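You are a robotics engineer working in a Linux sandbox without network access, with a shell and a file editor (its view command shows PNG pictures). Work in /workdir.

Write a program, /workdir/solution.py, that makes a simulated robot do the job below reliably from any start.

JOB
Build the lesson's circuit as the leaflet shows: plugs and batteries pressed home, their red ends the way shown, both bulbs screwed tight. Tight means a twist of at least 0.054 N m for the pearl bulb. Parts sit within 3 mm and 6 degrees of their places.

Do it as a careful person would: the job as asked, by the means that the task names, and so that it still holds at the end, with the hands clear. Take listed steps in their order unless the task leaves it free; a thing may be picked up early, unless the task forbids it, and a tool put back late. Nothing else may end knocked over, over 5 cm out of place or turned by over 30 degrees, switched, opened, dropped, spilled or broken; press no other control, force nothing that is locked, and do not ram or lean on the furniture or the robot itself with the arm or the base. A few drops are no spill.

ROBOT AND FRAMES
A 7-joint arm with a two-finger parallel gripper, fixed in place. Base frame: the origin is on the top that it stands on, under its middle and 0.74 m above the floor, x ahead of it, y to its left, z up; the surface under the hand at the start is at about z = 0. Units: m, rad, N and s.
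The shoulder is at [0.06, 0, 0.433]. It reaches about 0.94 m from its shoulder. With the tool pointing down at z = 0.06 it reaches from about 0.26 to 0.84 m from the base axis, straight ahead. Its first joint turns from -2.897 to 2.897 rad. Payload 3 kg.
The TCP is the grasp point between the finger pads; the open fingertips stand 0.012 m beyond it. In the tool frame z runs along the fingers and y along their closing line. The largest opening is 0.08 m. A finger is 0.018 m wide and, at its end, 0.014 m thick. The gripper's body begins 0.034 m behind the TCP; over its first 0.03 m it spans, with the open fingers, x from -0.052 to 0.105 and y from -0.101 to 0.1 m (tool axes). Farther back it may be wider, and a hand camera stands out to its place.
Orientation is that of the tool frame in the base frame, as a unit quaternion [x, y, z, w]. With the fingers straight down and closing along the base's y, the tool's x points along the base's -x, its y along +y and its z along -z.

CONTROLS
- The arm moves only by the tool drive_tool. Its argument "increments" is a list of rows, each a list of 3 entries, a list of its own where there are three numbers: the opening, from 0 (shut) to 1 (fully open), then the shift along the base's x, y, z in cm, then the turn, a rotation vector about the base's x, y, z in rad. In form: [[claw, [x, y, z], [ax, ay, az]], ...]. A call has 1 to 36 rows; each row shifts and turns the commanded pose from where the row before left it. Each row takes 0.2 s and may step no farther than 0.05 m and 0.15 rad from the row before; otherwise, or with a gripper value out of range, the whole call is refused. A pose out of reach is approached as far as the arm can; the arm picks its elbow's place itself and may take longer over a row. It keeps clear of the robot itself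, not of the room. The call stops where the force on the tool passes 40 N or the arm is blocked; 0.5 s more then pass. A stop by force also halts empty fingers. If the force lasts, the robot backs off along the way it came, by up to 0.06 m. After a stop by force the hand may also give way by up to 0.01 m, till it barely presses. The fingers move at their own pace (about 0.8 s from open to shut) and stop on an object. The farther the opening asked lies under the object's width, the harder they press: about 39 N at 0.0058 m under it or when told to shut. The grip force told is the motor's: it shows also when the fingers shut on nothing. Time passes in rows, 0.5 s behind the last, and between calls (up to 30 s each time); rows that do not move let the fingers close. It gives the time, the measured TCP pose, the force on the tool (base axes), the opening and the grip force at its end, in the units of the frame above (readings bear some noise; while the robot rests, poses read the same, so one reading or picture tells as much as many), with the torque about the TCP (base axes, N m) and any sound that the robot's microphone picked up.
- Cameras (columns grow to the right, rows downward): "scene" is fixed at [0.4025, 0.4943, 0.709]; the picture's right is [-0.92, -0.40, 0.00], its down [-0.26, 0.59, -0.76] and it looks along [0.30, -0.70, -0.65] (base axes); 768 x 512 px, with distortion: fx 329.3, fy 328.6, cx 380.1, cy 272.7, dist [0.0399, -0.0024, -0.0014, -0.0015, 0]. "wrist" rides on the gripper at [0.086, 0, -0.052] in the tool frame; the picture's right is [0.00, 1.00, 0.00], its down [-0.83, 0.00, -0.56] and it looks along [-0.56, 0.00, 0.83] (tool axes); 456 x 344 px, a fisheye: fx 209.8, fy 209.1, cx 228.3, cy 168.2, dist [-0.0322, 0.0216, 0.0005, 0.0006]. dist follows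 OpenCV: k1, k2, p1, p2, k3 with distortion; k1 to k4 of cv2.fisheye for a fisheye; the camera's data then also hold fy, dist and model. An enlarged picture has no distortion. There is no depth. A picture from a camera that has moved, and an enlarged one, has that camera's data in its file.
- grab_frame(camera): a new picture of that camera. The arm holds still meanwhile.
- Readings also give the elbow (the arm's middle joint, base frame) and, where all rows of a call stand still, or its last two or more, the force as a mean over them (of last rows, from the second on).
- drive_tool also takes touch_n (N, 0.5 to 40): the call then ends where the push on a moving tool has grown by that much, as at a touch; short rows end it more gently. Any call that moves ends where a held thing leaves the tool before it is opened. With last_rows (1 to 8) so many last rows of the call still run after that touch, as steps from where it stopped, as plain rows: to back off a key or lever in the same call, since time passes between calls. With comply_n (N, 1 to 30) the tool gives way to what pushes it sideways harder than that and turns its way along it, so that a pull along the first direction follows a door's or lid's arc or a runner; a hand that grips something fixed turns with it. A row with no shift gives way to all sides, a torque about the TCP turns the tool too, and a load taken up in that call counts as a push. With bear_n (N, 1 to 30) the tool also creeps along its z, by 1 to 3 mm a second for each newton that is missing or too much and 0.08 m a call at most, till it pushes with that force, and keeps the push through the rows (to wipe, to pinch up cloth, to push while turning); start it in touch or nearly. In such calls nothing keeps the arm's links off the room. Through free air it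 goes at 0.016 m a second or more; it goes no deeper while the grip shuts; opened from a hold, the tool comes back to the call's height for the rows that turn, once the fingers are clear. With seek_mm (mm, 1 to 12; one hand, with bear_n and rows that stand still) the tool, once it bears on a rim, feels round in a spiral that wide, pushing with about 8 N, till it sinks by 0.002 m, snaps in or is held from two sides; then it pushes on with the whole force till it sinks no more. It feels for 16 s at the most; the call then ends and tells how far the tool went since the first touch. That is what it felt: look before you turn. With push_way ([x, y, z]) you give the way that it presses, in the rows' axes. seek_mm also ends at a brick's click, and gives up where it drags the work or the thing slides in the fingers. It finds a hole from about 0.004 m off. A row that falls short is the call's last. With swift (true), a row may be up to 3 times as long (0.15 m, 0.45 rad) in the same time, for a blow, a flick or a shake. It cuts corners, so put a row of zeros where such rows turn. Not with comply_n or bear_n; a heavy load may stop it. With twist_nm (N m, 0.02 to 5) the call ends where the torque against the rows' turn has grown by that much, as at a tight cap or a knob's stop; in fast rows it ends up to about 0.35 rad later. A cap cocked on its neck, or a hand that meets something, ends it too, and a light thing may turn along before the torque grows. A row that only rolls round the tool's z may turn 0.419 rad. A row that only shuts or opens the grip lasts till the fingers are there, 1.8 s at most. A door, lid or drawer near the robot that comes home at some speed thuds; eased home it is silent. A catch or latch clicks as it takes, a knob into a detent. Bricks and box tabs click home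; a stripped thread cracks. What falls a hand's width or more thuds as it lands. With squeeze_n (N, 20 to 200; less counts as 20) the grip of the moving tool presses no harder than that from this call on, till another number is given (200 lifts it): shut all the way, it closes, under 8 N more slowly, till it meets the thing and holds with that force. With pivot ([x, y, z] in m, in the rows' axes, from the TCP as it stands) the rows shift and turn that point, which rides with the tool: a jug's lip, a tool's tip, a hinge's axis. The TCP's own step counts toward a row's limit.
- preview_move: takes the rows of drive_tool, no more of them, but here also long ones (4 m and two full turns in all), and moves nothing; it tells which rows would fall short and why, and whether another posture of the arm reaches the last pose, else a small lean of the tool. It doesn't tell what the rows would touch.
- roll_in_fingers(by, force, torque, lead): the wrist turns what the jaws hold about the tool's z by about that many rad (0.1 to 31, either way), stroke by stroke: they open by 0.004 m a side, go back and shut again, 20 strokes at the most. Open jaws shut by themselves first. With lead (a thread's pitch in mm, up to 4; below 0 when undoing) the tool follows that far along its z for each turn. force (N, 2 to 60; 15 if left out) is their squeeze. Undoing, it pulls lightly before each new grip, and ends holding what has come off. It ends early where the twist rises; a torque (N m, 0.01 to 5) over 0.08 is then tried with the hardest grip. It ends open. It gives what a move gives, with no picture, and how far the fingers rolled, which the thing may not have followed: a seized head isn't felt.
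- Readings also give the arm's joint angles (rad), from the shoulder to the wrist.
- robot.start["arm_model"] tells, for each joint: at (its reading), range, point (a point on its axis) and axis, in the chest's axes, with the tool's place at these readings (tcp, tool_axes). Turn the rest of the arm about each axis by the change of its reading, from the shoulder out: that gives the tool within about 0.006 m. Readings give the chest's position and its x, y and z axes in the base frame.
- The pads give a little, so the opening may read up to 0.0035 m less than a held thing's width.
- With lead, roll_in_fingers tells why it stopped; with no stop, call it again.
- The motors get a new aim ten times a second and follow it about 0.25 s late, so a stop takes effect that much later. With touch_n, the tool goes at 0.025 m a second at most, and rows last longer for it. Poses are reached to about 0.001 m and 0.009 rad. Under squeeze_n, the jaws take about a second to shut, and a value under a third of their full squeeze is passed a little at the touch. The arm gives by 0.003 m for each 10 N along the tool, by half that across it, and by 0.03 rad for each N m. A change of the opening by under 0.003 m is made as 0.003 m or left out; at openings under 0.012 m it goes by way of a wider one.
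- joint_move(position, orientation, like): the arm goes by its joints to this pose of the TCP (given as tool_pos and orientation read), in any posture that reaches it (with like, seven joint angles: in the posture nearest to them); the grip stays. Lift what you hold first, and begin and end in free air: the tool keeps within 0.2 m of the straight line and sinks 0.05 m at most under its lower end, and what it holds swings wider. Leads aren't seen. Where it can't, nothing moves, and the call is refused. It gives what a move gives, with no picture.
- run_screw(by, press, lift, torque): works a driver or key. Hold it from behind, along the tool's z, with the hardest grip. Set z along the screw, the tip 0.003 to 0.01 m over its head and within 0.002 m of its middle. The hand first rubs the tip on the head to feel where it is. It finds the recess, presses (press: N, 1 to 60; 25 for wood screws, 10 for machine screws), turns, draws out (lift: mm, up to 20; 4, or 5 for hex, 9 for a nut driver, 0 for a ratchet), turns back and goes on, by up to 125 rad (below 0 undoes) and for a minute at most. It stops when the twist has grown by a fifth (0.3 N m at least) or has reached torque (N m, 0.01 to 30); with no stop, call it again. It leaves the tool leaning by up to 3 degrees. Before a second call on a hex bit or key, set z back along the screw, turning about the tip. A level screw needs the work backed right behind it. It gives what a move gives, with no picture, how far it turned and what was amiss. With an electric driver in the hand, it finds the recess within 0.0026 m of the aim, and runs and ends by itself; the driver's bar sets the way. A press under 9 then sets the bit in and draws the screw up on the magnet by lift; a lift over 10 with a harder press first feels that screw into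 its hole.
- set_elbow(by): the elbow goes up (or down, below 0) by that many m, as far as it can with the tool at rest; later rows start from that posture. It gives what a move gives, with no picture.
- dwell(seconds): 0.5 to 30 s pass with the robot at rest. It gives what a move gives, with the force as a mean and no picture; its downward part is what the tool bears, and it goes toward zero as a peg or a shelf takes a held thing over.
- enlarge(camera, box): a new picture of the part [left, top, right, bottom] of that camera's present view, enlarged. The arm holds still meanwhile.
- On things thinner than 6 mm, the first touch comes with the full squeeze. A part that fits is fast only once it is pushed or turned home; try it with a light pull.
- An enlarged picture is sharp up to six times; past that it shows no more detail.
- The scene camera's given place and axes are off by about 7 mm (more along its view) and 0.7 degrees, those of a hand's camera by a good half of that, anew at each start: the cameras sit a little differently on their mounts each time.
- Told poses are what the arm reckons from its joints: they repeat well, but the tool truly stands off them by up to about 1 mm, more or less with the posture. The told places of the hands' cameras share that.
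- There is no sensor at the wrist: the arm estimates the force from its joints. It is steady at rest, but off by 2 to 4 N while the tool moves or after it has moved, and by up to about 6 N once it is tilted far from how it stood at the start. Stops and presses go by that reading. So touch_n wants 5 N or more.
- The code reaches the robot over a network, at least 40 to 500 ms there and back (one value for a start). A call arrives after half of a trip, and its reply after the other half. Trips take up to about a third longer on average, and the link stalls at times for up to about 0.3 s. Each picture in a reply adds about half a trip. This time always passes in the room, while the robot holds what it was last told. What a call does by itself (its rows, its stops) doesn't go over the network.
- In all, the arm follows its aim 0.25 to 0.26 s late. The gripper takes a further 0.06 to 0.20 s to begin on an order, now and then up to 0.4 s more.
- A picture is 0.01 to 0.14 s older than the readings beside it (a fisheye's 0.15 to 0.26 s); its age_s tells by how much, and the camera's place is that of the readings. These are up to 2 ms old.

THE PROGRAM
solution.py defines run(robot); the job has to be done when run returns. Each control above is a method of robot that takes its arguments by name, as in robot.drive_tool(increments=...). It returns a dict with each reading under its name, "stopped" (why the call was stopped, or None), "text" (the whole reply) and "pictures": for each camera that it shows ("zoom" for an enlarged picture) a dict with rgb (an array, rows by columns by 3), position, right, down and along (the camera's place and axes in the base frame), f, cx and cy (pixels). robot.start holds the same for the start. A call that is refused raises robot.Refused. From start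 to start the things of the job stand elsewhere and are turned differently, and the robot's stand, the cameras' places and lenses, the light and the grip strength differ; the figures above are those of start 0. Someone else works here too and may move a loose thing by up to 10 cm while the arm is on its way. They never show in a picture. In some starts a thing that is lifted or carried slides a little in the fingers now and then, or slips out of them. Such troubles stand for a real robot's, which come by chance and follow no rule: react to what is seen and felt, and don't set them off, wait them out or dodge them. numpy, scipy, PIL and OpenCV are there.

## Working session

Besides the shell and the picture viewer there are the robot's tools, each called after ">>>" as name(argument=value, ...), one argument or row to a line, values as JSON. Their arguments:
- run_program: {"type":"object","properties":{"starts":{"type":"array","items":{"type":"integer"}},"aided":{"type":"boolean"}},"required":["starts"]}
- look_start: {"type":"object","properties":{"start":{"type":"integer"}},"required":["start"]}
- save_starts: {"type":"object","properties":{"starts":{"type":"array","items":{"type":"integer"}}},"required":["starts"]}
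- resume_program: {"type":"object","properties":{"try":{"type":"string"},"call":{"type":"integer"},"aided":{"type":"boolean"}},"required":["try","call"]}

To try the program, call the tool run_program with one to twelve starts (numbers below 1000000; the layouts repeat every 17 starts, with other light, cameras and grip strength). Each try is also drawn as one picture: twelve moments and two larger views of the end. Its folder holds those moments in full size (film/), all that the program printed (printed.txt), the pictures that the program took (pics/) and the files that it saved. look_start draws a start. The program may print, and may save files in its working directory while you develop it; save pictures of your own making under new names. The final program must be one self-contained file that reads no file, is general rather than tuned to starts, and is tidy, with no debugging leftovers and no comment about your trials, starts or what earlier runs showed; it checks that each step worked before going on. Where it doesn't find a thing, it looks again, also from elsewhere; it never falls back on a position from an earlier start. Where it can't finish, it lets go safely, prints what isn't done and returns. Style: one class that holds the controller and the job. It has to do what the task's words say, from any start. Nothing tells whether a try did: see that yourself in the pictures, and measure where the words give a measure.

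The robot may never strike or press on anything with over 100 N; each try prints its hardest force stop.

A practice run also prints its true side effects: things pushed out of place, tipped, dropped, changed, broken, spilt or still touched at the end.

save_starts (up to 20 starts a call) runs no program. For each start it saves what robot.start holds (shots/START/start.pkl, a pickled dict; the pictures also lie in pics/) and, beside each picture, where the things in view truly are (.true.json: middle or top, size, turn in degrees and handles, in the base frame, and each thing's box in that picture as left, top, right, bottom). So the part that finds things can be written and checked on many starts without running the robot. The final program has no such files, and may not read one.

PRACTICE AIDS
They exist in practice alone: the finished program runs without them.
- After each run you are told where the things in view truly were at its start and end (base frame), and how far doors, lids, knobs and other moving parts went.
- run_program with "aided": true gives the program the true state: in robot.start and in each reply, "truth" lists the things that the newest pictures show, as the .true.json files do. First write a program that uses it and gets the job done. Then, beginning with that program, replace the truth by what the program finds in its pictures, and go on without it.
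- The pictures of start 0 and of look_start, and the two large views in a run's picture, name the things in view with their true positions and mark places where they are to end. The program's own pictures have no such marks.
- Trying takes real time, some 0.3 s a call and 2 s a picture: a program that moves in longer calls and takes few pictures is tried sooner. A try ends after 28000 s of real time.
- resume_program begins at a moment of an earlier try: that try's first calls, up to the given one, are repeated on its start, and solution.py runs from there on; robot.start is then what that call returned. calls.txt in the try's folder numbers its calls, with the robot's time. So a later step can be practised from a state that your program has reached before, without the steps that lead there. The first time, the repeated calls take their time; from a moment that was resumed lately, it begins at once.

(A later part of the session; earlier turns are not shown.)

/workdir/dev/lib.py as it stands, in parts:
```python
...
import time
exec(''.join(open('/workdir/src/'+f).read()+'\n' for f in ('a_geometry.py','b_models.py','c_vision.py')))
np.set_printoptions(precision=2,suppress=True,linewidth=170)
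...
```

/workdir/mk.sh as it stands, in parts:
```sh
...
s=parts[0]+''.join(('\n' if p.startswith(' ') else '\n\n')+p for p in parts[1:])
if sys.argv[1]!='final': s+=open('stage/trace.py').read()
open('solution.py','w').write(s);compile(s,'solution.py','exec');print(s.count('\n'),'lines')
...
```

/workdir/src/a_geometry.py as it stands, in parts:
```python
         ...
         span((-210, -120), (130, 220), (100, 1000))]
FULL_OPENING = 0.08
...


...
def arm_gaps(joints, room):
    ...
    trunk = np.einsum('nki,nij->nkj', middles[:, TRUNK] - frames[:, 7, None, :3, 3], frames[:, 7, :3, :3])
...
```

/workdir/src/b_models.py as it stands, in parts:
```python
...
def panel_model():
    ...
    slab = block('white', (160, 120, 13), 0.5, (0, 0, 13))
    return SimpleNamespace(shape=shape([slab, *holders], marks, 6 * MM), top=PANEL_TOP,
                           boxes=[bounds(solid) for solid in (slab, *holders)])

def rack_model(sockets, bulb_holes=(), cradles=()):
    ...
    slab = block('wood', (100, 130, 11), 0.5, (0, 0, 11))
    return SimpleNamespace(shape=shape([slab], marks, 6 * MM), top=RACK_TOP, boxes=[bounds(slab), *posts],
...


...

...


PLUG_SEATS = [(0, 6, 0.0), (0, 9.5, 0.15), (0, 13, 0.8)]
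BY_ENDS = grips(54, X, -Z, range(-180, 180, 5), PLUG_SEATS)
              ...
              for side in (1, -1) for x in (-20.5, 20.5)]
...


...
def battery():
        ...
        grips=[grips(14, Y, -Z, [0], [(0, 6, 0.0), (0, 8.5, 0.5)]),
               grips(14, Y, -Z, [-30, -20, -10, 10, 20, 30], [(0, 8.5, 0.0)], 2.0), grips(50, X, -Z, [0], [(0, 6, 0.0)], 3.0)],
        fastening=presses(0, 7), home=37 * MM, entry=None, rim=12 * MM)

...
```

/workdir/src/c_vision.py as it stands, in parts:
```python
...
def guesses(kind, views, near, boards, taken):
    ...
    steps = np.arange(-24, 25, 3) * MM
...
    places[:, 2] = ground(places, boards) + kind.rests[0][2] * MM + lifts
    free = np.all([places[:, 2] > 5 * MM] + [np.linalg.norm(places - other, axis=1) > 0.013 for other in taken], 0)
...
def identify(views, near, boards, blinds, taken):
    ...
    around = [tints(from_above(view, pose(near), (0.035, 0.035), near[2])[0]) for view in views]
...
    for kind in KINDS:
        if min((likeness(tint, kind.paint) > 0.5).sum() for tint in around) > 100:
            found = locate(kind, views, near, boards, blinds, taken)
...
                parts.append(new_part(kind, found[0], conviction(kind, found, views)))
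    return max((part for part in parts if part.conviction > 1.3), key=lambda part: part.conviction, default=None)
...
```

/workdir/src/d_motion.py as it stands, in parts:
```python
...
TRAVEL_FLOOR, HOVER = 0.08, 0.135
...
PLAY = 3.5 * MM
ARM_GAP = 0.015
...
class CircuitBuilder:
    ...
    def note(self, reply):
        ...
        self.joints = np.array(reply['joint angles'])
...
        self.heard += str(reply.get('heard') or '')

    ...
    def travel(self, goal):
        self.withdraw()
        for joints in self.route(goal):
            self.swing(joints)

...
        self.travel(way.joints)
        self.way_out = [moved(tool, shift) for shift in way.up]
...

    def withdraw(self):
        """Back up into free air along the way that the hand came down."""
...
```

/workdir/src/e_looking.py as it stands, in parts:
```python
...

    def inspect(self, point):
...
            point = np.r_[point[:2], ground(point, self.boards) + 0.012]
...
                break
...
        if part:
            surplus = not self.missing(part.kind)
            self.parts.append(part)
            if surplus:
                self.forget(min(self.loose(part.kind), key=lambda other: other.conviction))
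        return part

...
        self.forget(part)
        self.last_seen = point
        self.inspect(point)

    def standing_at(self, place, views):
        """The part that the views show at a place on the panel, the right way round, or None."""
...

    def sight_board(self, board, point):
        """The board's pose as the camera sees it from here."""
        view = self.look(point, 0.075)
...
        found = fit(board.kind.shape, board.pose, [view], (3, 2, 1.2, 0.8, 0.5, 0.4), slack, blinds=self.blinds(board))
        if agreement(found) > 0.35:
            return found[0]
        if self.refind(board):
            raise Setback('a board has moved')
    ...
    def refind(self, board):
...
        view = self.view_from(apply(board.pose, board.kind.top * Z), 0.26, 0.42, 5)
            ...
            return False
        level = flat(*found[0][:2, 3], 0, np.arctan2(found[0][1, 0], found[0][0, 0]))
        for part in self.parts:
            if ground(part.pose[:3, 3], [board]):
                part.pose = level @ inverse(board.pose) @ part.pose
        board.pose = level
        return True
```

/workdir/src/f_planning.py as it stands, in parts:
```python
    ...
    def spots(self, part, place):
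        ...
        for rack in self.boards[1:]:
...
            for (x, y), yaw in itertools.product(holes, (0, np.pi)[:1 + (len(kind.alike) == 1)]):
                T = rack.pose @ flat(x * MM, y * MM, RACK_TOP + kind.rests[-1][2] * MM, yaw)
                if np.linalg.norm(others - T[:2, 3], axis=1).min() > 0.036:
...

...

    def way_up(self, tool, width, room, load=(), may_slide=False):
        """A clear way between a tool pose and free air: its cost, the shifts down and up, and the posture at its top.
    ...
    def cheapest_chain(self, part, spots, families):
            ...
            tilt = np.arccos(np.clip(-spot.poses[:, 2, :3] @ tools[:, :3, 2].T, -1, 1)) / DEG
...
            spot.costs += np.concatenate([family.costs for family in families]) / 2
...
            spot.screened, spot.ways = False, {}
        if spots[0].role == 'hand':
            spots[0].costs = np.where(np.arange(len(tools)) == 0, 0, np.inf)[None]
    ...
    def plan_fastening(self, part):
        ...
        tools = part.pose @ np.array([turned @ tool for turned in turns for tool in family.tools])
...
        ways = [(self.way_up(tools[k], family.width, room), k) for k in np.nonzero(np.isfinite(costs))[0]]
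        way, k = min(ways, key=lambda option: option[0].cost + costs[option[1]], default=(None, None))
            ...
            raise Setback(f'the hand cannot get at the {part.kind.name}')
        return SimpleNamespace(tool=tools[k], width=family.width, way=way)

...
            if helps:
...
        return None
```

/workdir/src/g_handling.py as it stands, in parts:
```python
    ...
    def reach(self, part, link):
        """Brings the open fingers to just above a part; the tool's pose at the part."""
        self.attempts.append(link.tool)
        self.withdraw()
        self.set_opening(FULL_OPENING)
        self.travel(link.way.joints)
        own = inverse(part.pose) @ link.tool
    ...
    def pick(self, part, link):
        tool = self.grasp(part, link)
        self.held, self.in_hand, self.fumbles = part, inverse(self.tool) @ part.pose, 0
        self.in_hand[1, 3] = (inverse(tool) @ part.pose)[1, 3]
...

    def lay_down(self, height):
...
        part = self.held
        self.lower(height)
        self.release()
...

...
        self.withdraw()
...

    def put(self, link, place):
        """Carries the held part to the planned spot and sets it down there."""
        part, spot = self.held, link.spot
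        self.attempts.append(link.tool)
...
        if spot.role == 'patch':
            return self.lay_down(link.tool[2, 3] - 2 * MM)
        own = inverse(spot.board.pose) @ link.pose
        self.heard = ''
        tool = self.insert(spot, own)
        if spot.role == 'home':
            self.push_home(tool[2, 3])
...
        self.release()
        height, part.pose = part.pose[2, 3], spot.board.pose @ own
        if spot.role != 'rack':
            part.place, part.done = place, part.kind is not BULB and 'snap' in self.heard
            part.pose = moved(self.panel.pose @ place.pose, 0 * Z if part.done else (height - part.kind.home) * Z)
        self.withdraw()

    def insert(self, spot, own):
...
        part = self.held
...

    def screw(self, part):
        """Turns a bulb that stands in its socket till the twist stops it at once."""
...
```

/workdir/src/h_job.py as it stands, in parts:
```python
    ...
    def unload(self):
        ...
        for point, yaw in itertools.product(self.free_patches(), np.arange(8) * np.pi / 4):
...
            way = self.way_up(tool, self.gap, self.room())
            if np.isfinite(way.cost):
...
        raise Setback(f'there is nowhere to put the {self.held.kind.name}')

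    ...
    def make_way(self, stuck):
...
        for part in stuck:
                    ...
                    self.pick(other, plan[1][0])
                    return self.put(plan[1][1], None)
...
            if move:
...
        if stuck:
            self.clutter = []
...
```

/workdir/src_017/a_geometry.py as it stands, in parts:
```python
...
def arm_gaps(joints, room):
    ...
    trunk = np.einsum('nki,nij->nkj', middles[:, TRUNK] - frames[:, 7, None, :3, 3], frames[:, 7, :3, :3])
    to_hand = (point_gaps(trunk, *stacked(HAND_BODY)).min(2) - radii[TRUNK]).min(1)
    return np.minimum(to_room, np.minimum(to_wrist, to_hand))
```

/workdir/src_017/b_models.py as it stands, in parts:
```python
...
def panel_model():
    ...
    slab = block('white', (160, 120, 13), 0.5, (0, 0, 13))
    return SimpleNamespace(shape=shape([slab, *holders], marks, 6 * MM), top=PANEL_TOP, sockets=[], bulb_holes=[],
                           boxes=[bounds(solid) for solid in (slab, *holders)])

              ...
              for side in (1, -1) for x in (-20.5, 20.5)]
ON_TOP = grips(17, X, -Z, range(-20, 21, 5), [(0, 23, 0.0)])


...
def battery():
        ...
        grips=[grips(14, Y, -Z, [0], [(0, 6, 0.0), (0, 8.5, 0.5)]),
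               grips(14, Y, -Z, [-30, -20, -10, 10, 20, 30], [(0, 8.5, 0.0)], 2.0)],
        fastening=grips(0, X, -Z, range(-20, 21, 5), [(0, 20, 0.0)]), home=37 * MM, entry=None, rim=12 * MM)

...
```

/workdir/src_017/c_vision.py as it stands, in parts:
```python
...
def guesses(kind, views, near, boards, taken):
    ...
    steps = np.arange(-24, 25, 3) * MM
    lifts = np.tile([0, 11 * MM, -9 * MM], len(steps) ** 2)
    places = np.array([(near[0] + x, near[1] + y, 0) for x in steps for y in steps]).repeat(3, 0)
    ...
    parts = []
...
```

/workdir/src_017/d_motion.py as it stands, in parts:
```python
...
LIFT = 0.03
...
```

```bash
cd /workdir && cp -r src src_017 && python - <<'E'
def sub(f,*pairs):
    s=open('src/'+f).read()
    for a,b in zip(pairs[::2],pairs[1::2]):
        assert s.count(a)==1,(f,a,s.count(a))
        s=s.replace(a,b)
    open('src/'+f,'w').write(s)

sub('a_geometry.py',
'''FULL_OPENING = 0.08
''','''FULL_OPENING = 0.08
HAND_MARGIN = 0.014  # The robot keeps its hand this much farther from its trunk than the boxes and balls would.
''',
'''    to_hand = (point_gaps(trunk, *stacked(HAND_BODY)).min(2) - radii[TRUNK]).min(1)
    return np.minimum(to_room, np.minimum(to_wrist, to_hand))''',
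'''    to_hand = (point_gaps(trunk, *stacked(HAND_BODY + fingers(FULL_OPENING)[:2])).min(2) - radii[TRUNK]).min(1)
    return np.minimum(to_room, np.minimum(to_wrist, to_hand - HAND_MARGIN))''')

sub('b_models.py',
'''top=PANEL_TOP, sockets=[], bulb_holes=[],
                           boxes=[bounds(solid) for solid in (slab, *holders)])''',
'''top=PANEL_TOP,
                           boxes=[bounds(solid) for solid in (slab, *holders)])''',
'''sockets=sockets, bulb_holes=bulb_holes,
                           boxes=[bounds(slab), *posts])''','''boxes=[bounds(slab), *posts],
                           sockets=sockets, bulb_holes=bulb_holes, cradles=cradles)''',
'''PLUG_SEATS = [''','''def presses(width, top):
    """Tool poses with the fingertips just over a thing's top. A leaning hand bears on the centre line with its edge."""
    family = grips(width, X, -Z, range(-50, 51, 5), [(0, 13, 0.0)], middle=(0, 0, top))
    for k, tool in enumerate(family.tools):
        lean = round(tool[2, 0], 3)
        family.tools[k] = tool @ pose((8 * MM * np.sign(lean), 0, 0))
        family.costs[k] = 1.5 * (lean != 0) + 8 * lean ** 2
    return family


PLUG_SEATS = [''',
'''ON_TOP = grips(17, X, -Z, range(-20, 21, 5), [(0, 23, 0.0)])
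''','''ON_TOP = presses(17, 10)
''',
'''[(0, 8.5, 0.0)], 2.0)],
        fastening=grips(0, X, -Z, range(-20, 21, 5), [(0, 20, 0.0)]), home''','''[(0, 8.5, 0.0)], 2.0), grips(50, X, -Z, [0], [(0, 6, 0.0)], 3.0)],
        fastening=presses(0, 7), home''')

sub('c_vision.py',
'''    lifts = np.tile([0, 11 * MM, -9 * MM], len(steps) ** 2)
    places = np.array([(near[0] + x, near[1] + y, 0) for x in steps for y in steps]).repeat(3, 0)
''','''    places = np.array(list(itertools.product(near[0] + steps, near[1] + steps, np.array([0, 10, 19, -9]) * MM)))
    lifts = places[:, 2].copy()
''',
'''    parts = []
    for kind in KINDS:''','''    slabs, parts = stacked([placed(board.pose, board.kind.boxes)[0] for board in boards]), []
    for kind in KINDS:''',
'''            if all(np.linalg.norm(found[0][:3, 3] - other) > 0.012 for other in taken):
''','''            if (all(np.linalg.norm(found[0][:3, 3] - other) > 0.012 for other in taken)
                    and box_gaps([found[0]], kind.boxes[:1], slabs).min() > -4 * MM):
''')

sub('d_motion.py',
'''LIFT = 0.03
''','''LIFT, SHOVE = 0.03, 0.06
''',
'''        self.gap = reply['finger_gap']
''','''        self.gap, self.load = reply['finger_gap'], reply['force'][2]
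''',
'''    def withdraw(self):''','''    def descend(self, tool, way):
        """Takes the hand along a planned way to just above the tool's pose."""
        self.travel(way.joints)
        self.way_out = [moved(tool, shift) for shift in way.up]
        self.settle([moved(tool, shift) for shift in way.down])

    def withdraw(self):''')

s=open('src/e_looking.py').read()
a=s.index('    def inspect(self, point):'); b=s.index('    def standing_at(')
s=s[:a]+'''    def inspect(self, point):
        """Close views of a spot, twice where in doubt. A part that lies there becomes known; one too many is forgotten."""
        part, taken = None, [other.pose[:3, 3] for other in self.parts]
        for _ in range(2):
            point = np.r_[point[:2], ground(point, self.boards) + 0.012]
            found = identify(self.close_views(point), point, self.boards, self.blinds(), taken)
            part = max(filter(None, (part, found)), key=lambda each: each.conviction, default=None)
            if not part or part.conviction > SURE:
                break
            point = part.pose[:3, 3]
        if part:
            surplus = not self.missing(part.kind)
            self.parts.append(part)
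            if surplus:
                self.forget(min(self.loose(part.kind), key=lambda other: other.conviction))
        return part

    def follow(self, part, point):
        """Looks how a part has come to rest near the point."""
        self.forget(part)
        self.last_seen = point
        self.inspect(point)

'''+s[b:]
a=s.index('    def move_board('); b=s.index('    def sight_board(')
s=s[:a]+s[b:]
open('src/e_looking.py','w').write(s)
sub('e_looking.py',
'''        slack = (3 * MM, 3 * MM, 0.6 * MM, 0.002, 0.002, 0.015)
''','''        slack = (0.7 * MM, 0.7 * MM, 0.5 * MM, 0.002, 0.002, 0.004)
''',
'''            self.move_board(board, found[0])
            return found[0]
''','''            return found[0]
''',
'''        """Looks at a whole board from above and follows it if it has moved; whether it has."""''',
'''        """Looks at a whole board from above; whether it has moved. What is on it has then moved with it."""''',
'''        self.move_board(board, found[0])
        return True''','''        level = flat(*found[0][:2, 3], 0, np.arctan2(found[0][1, 0], found[0][0, 0]))
        for part in self.parts:
            if ground(part.pose[:3, 3], [board]):
                part.pose = level @ inverse(board.pose) @ part.pose
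        board.pose = level
        return True''')

sub('f_planning.py',
'''            holes = rack.kind.bulb_holes if kind is BULB else [] if kind is BATTERY else rack.kind.sockets
''','''            holes = rack.kind.bulb_holes if kind is BULB else rack.kind.cradles if kind is BATTERY else rack.kind.sockets
''',
'''RACK_TOP + 10 * MM, yaw)''','''RACK_TOP + kind.rests[-1][2] * MM, yaw)''',
'''    def way_up(self''','''    def misgivings(self, tools):
        """A cost for each tool pose that is like those tried since the last part got home."""
        return sum(4 * np.exp(-10 * (((tools - T) * [1, 1, 1, 20]) ** 2).sum((-2, -1))) for T in self.attempts)

    def way_up(self''',
'''            limit = 20 if spot.role == 'home' else 62
            spot.costs = np.where(tilt < limit, 2 * (tilt / limit) ** 2, np.inf) + USUAL_STRAIN
            spot.costs += np.concatenate([family.costs for family in families]) / 2
            spot.screened, spot.ways = False, {}
            for T in self.attempts:
                same = np.abs(spot.poses[:, None] @ tools - T) * [1, 1, 1, 20]
                spot.costs += 3 * (same.max((2, 3)) < 0.25)
''','''            spot.costs = np.where(tilt < 62, (tilt / (22 if spot.role == 'home' else 44)) ** 2, np.inf) + USUAL_STRAIN
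            spot.costs += np.concatenate([family.costs for family in families]) / 2
            spot.costs += self.misgivings(spot.poses[:, None] @ tools)
            spot.screened, spot.ways = False, {}
''',
'''        costs = self.tightness(tools, family.width + 2 * PLAY, room) + 20 * (1 + tools[:, 2, 2])
''','''        costs = self.tightness(tools, family.width + 2 * PLAY, room) + np.tile(family.costs, len(turns)) + self.misgivings(tools)
''',
'''        return SimpleNamespace(tool=tools[k], width=family.width, way=way)
''','''        return SimpleNamespace(tool=tools[k], width=family.width, way=way)

    def plan_shove(self, part):
        """A push with the shut fingers that slides a part along the ground to where it can be gripped, or None."""
        room, start, options = self.room(part), part.pose, []
        level = ground(start[:3, 3], self.boards)
        corners = np.vstack([solid.points for solid in part.kind.shape.solids]) @ start[:3, :3].T
        for heading in np.arange(0, 360, 5) * DEG:
            frame = flat(*start[:2, 3], level, heading)
            track = np.linspace(0, SHOVE, 7)[:, None] * frame[:3, 0]
            slid = [moved(start, shift + 3 * MM * Z) for shift in track[1:]]
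            if box_gaps(slid, part.kind.boxes, room).min() > -MM and ground(slid[-1][:3, 3], self.boards) == level:
                behind = (corners @ frame[:3, 0]).min() - 13 * MM
                for yaw, aside in itertools.product((0, np.pi), (-10, -5, 0, 5, 10)):
                    tool = frame @ pose((behind, aside * MM, 14 * MM), turn(Z, yaw) @ DOWNWARD)
                    cost = self.tightness(np.array([moved(tool, shift) for shift in track]), 0, room).max()
                    options.append((cost + abs(aside) / 10 + self.misgivings(tool), tool, track[-1]))
        for cost, tool, push in sorted(options, key=lambda option: option[0])[:40]:
            down, up = self.way_up(tool, 0, room), self.way_up(moved(tool, push), 0, room)
            part.pose = moved(start, push)
            helps = np.isfinite(cost + down.cost + up.cost) and self.plan(part, None)
            part.pose = start
            if helps:
                return SimpleNamespace(tool=tool, push=push, way=down, way_out=up)
        return None
''')

s=open('src/g_handling.py').read()
a=s.index('    def lay_down('); b=s.index('    def screw(')
s=s[:a]+'''    def lay_down(self, height):
        """Lowers the held part onto what is under it and lets go."""
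        part = self.held
        self.lower(height)
        self.release()
        self.follow(part, part.pose[:3, 3])

    def shove(self, part, move):
        self.attempts.append(move.tool)
        self.withdraw()
        self.set_opening(0)
        self.descend(move.tool, move.way)
        if self.lower(move.tool[2, 3]) < 2 * MM:
            self.shift(move.push, step=0.004, touch_n=10)
            self.shift(-3 * MM * unit(move.push))
            self.way_out = [moved(self.aim, shift) for shift in move.way_out.up]
        self.follow(part, part.pose[:3, 3] + self.tool[:3, 3] - move.tool[:3, 3])

    def put(self, link, place):
        """Carries the held part to the planned spot and sets it down there."""
        part, spot = self.held, link.spot
        self.attempts.append(link.tool)
        self.descend(link.tool, link.way)
        if spot.role == 'patch':
            return self.lay_down(link.tool[2, 3] - 2 * MM)
        own = inverse(spot.board.pose) @ link.pose
        self.heard = ''
        tool = self.insert(spot, own)
        if spot.role == 'home':
            self.push_home(tool[2, 3])
        self.way_out[0] = moved(self.aim, LIFT * Z)
        self.release()
        height, part.pose = part.pose[2, 3], spot.board.pose @ own
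        if spot.role != 'rack':
            part.place, part.done = place, part.kind is not BULB and 'snap' in self.heard
            part.pose = moved(self.panel.pose @ place.pose, 0 * Z if part.done else (height - part.kind.home) * Z)
        self.withdraw()

    def insert(self, spot, own):
        """Lines the held part up with its holes by sight, and lowers it in or feels for them; the tool's pose at the spot."""
        part = self.held
        for _ in range(2):
            self.sight_held()
            tool = self.sight_board(spot.board, (spot.board.pose @ own)[:3, 3]) @ own @ inverse(self.in_hand)
            if not np.isfinite(self.tightness(tool[None], self.gap + 2 * PLAY, self.room(), 1.5 * MM)[0]):
                raise Setback(f'the {part.kind.name} has shifted in the fingers')
            self.way_out[0] = moved(tool, LIFT * Z)
            self.settle([moved(tool, (spot.rim + 4 * MM) * Z)])
            entered = tool[2, 3] + (spot.rim - 8 * MM if spot.role == 'home' else 0)
            if self.lower(entered) > 3.2 * MM:
                self.drive([self.aim] * 2, bear_n=8, seek_mm=5, push_way=[0, 0, -1])
                self.aim = self.tool
            if self.tool[2, 3] < entered + 3.2 * MM:
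                return tool
            self.drive([moved(self.aim, 8 * MM * Z), self.way_out[0]])
        raise Setback(f'the {part.kind.name} does not go into its holes')

    def push_home(self, height):
        """Pushes down step by step till the part snaps in, then takes the load off.

        Under load the arm gives way sideways, which would cock the part and jam it; each step makes up for that.
        """
        line = self.tool[:3, 3]
        while 'snap' not in self.heard and self.load < 29 and self.aim[2, 3] > height - 9 * MM:
            if not self.shift((line - self.tool[:3, 3]) * [1, 1, 0] - 2 * MM * Z):
                break
        self.drive([moved(self.tool, 0.5 * MM * Z)])

    def press(self, part):
        """Presses a part that stands at its place home, with both fingertips on its top."""
        tool = self.reach(part, self.plan_fastening(part))
        height = tool[2, 3] - part.pose[2, 3] + part.kind.home
        self.heard = ''
        self.lower(tool[2, 3] + MM)
        self.push_home(height)
        part.done = 'snap' in self.heard or self.tool[2, 3] < height + MM
        if not part.done:
            self.lose(part, part.pose[:3, 3], 'did not snap in')
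        part.pose = self.panel.pose @ part.place.pose
        self.withdraw()

'''+s[b:]
open('src/g_handling.py','w').write(s)
sub('g_handling.py',
'''        self.withdraw()
        self.set_opening(FULL_OPENING)
''','''        self.attempts.append(link.tool)
        self.withdraw()
        self.set_opening(FULL_OPENING)
''',
'''        self.attempts.append(link.tool)
        tool = self.grasp(part, link)
''','''        tool = self.grasp(part, link)
''')

sub('h_job.py',
'''            tool = pose(point + 0.01 * Z, turn(Z, yaw) @ DOWNWARD)
''','''            tool = pose(point + 0.02 * Z, turn(Z, yaw) @ DOWNWARD)
''',
'''                self.travel(way.joints)
                self.way_out = [moved(tool, shift) for shift in way.up]
                self.settle([moved(tool, way.down[0]), moved(tool, 0.05 * Z)])
                return self.lay_down(tool[2, 3])
''','''                self.descend(tool, way)
                return self.lay_down(point[2] + 0.01)
''',
'''        """Takes away a neighbour of a part that cannot be gripped; failing that, has a fresh look at the part."""''',
'''        """Takes away a neighbour of a part that cannot be gripped, or pushes the part clear, or has a fresh look at it."""''',
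'''                    return self.put(plan[1][1], None)
''','''                    return self.put(plan[1][1], None)
            move = part.conviction > SURE and self.plan_shove(part)
            if move:
                return self.shove(part, move)
''')
s=open('stage/trace.py').read()
s=s.replace("boards=[b.pose for b in self.boards],","boards=[b.pose for b in self.boards], clutter=list(self.clutter),")
s=s.replace("""    def screw(self, part):""","""    def shove(self, part, move):
        self.say('SHOVE', part.kind.name, move.tool[:3, 3] * 1000, move.push * 1000)
        super().shove(part, move)

    def plan_fastening(self, part):
        link = super().plan_fastening(part)
        self.say('   fastening', tl(link.tool), 'arm %.1f' % link.way.cost)
        return link

    def screw(self, part):""")
s=s.replace("str(reply.get('stopped'))[:60],","str(reply.get('stopped'))[:70], np.array(reply.get('the tool went since the first touch', [])) * 1000, reply['text'][reply['text'].find('short') - 60:][:250] if 'short' in reply['text'] else '',")
s=s.replace("""        super().push_home(height)
        self.say('   push', 'snap' in self.heard,""","""        n = self.calls
        self.peak = 0
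        super().push_home(height)
        self.say('   push', 'snap' in self.heard, 'steps', self.calls - n - 1, 'peak %.0f' % self.peak,""")
s=s.replace("        self.last = reply\n","        self.last = reply\n        self.peak = max(self.peak, self.load)\n").replace("    calls = 0\n","    calls = peak = 0\n")
open('stage/trace.py','w').write(s)
E
./mk.sh; cat dev/names.py | head -30; cd dev; cat > t36.py <<'E'
from state import *
b=state(17,8,932); b.parts.append(new_part(BATTERY,b.panel.pose@b.places[-2].pose,5,b.places[-2])); b.parts[-1].done=True
plans(b,'battery')
b=state(17,6,899); plans(b,'bulb'); t=time.time(); m=b.plan_shove(b.loose(BULB)[0]); print(m.tool[:3,3],m.push,m.way.cost,time.time()-t)
b=state(17,2,631); plans(b,'yellow lamp')
b=state(17,10,913); plans(b,'link')
pl=b.places[10]; p=new_part(LINK,moved(b.panel.pose@pl.pose,.006*Z),5,pl); b.parts.append(p); l=b.plan_fastening(p); print(tilt(l),l.way.cost, apply(inverse(p.pose)@l.tool,[[9*MM,0,.012],[-9*MM,0,.012]])*1000)
E
python t36.py
```

```text
1959 lines
import ast,builtins,sys
src=open('/workdir/solution.py').read().split('# ======== practice')[0];t=ast.parse(src)
store=set(dir(builtins));load=set();attrs=set();defs=set()
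for n in ast.walk(t):
    if isinstance(n,ast.Name): (store if isinstance(n.ctx,ast.Store) else load).add(n.id)
    elif isinstance(n,(ast.FunctionDef,ast.ClassDef)): store.add(n.name);defs.add(n.name)
    elif isinstance(n,ast.arg): store.add(n.arg)
    elif isinstance(n,ast.alias): store.add(n.asname or n.name);defs.add(n.asname or n.name)
    elif isinstance(n,ast.ExceptHandler): store.add(n.name)
    elif isinstance(n,ast.Attribute) and isinstance(n.ctx,ast.Load): attrs.add(n.attr)
print('undefined',load-store);print('unused',(store-set(dir(builtins)))-load-attrs)
selfs={n.attr for n in ast.walk(t) if isinstance(n,ast.Attribute) and isinstance(n.value,ast.Name) and n.value.id=='self'}
sets={n.attr for n in ast.walk(t) if isinstance(n,ast.Attribute) and isinstance(n.ctx,ast.Store)}
print('self missing',selfs-sets-defs,'set unused',sets-attrs);print('long',[i+1 for i,l in enumerate(src.split('\n')) if len(l)>130])
battery [ 298.55 -285.65   29.22] -> [470.91 -79.54] 11.6 w50^1 rav0 w14v0 hov3 | free: 8.8 w50^1 rav0
bulb [ 214.61 -102.3     8.  ] -> [307.68 212.73] None | free: NoneTraceback (most recent call last):
  File "/workdir/dev/t36.py", line 4, in <module>
    b=state(17,6,899); plans(b,'bulb'); t=time.time(); m=b.plan_shove(b.loose(BULB)[0]); print(m.tool[:3,3],m.push,m.way.cost,time.time()-t)
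                                                                                               ^^^^^^
AttributeError: 'NoneType' object has no attribute 'tool'
```

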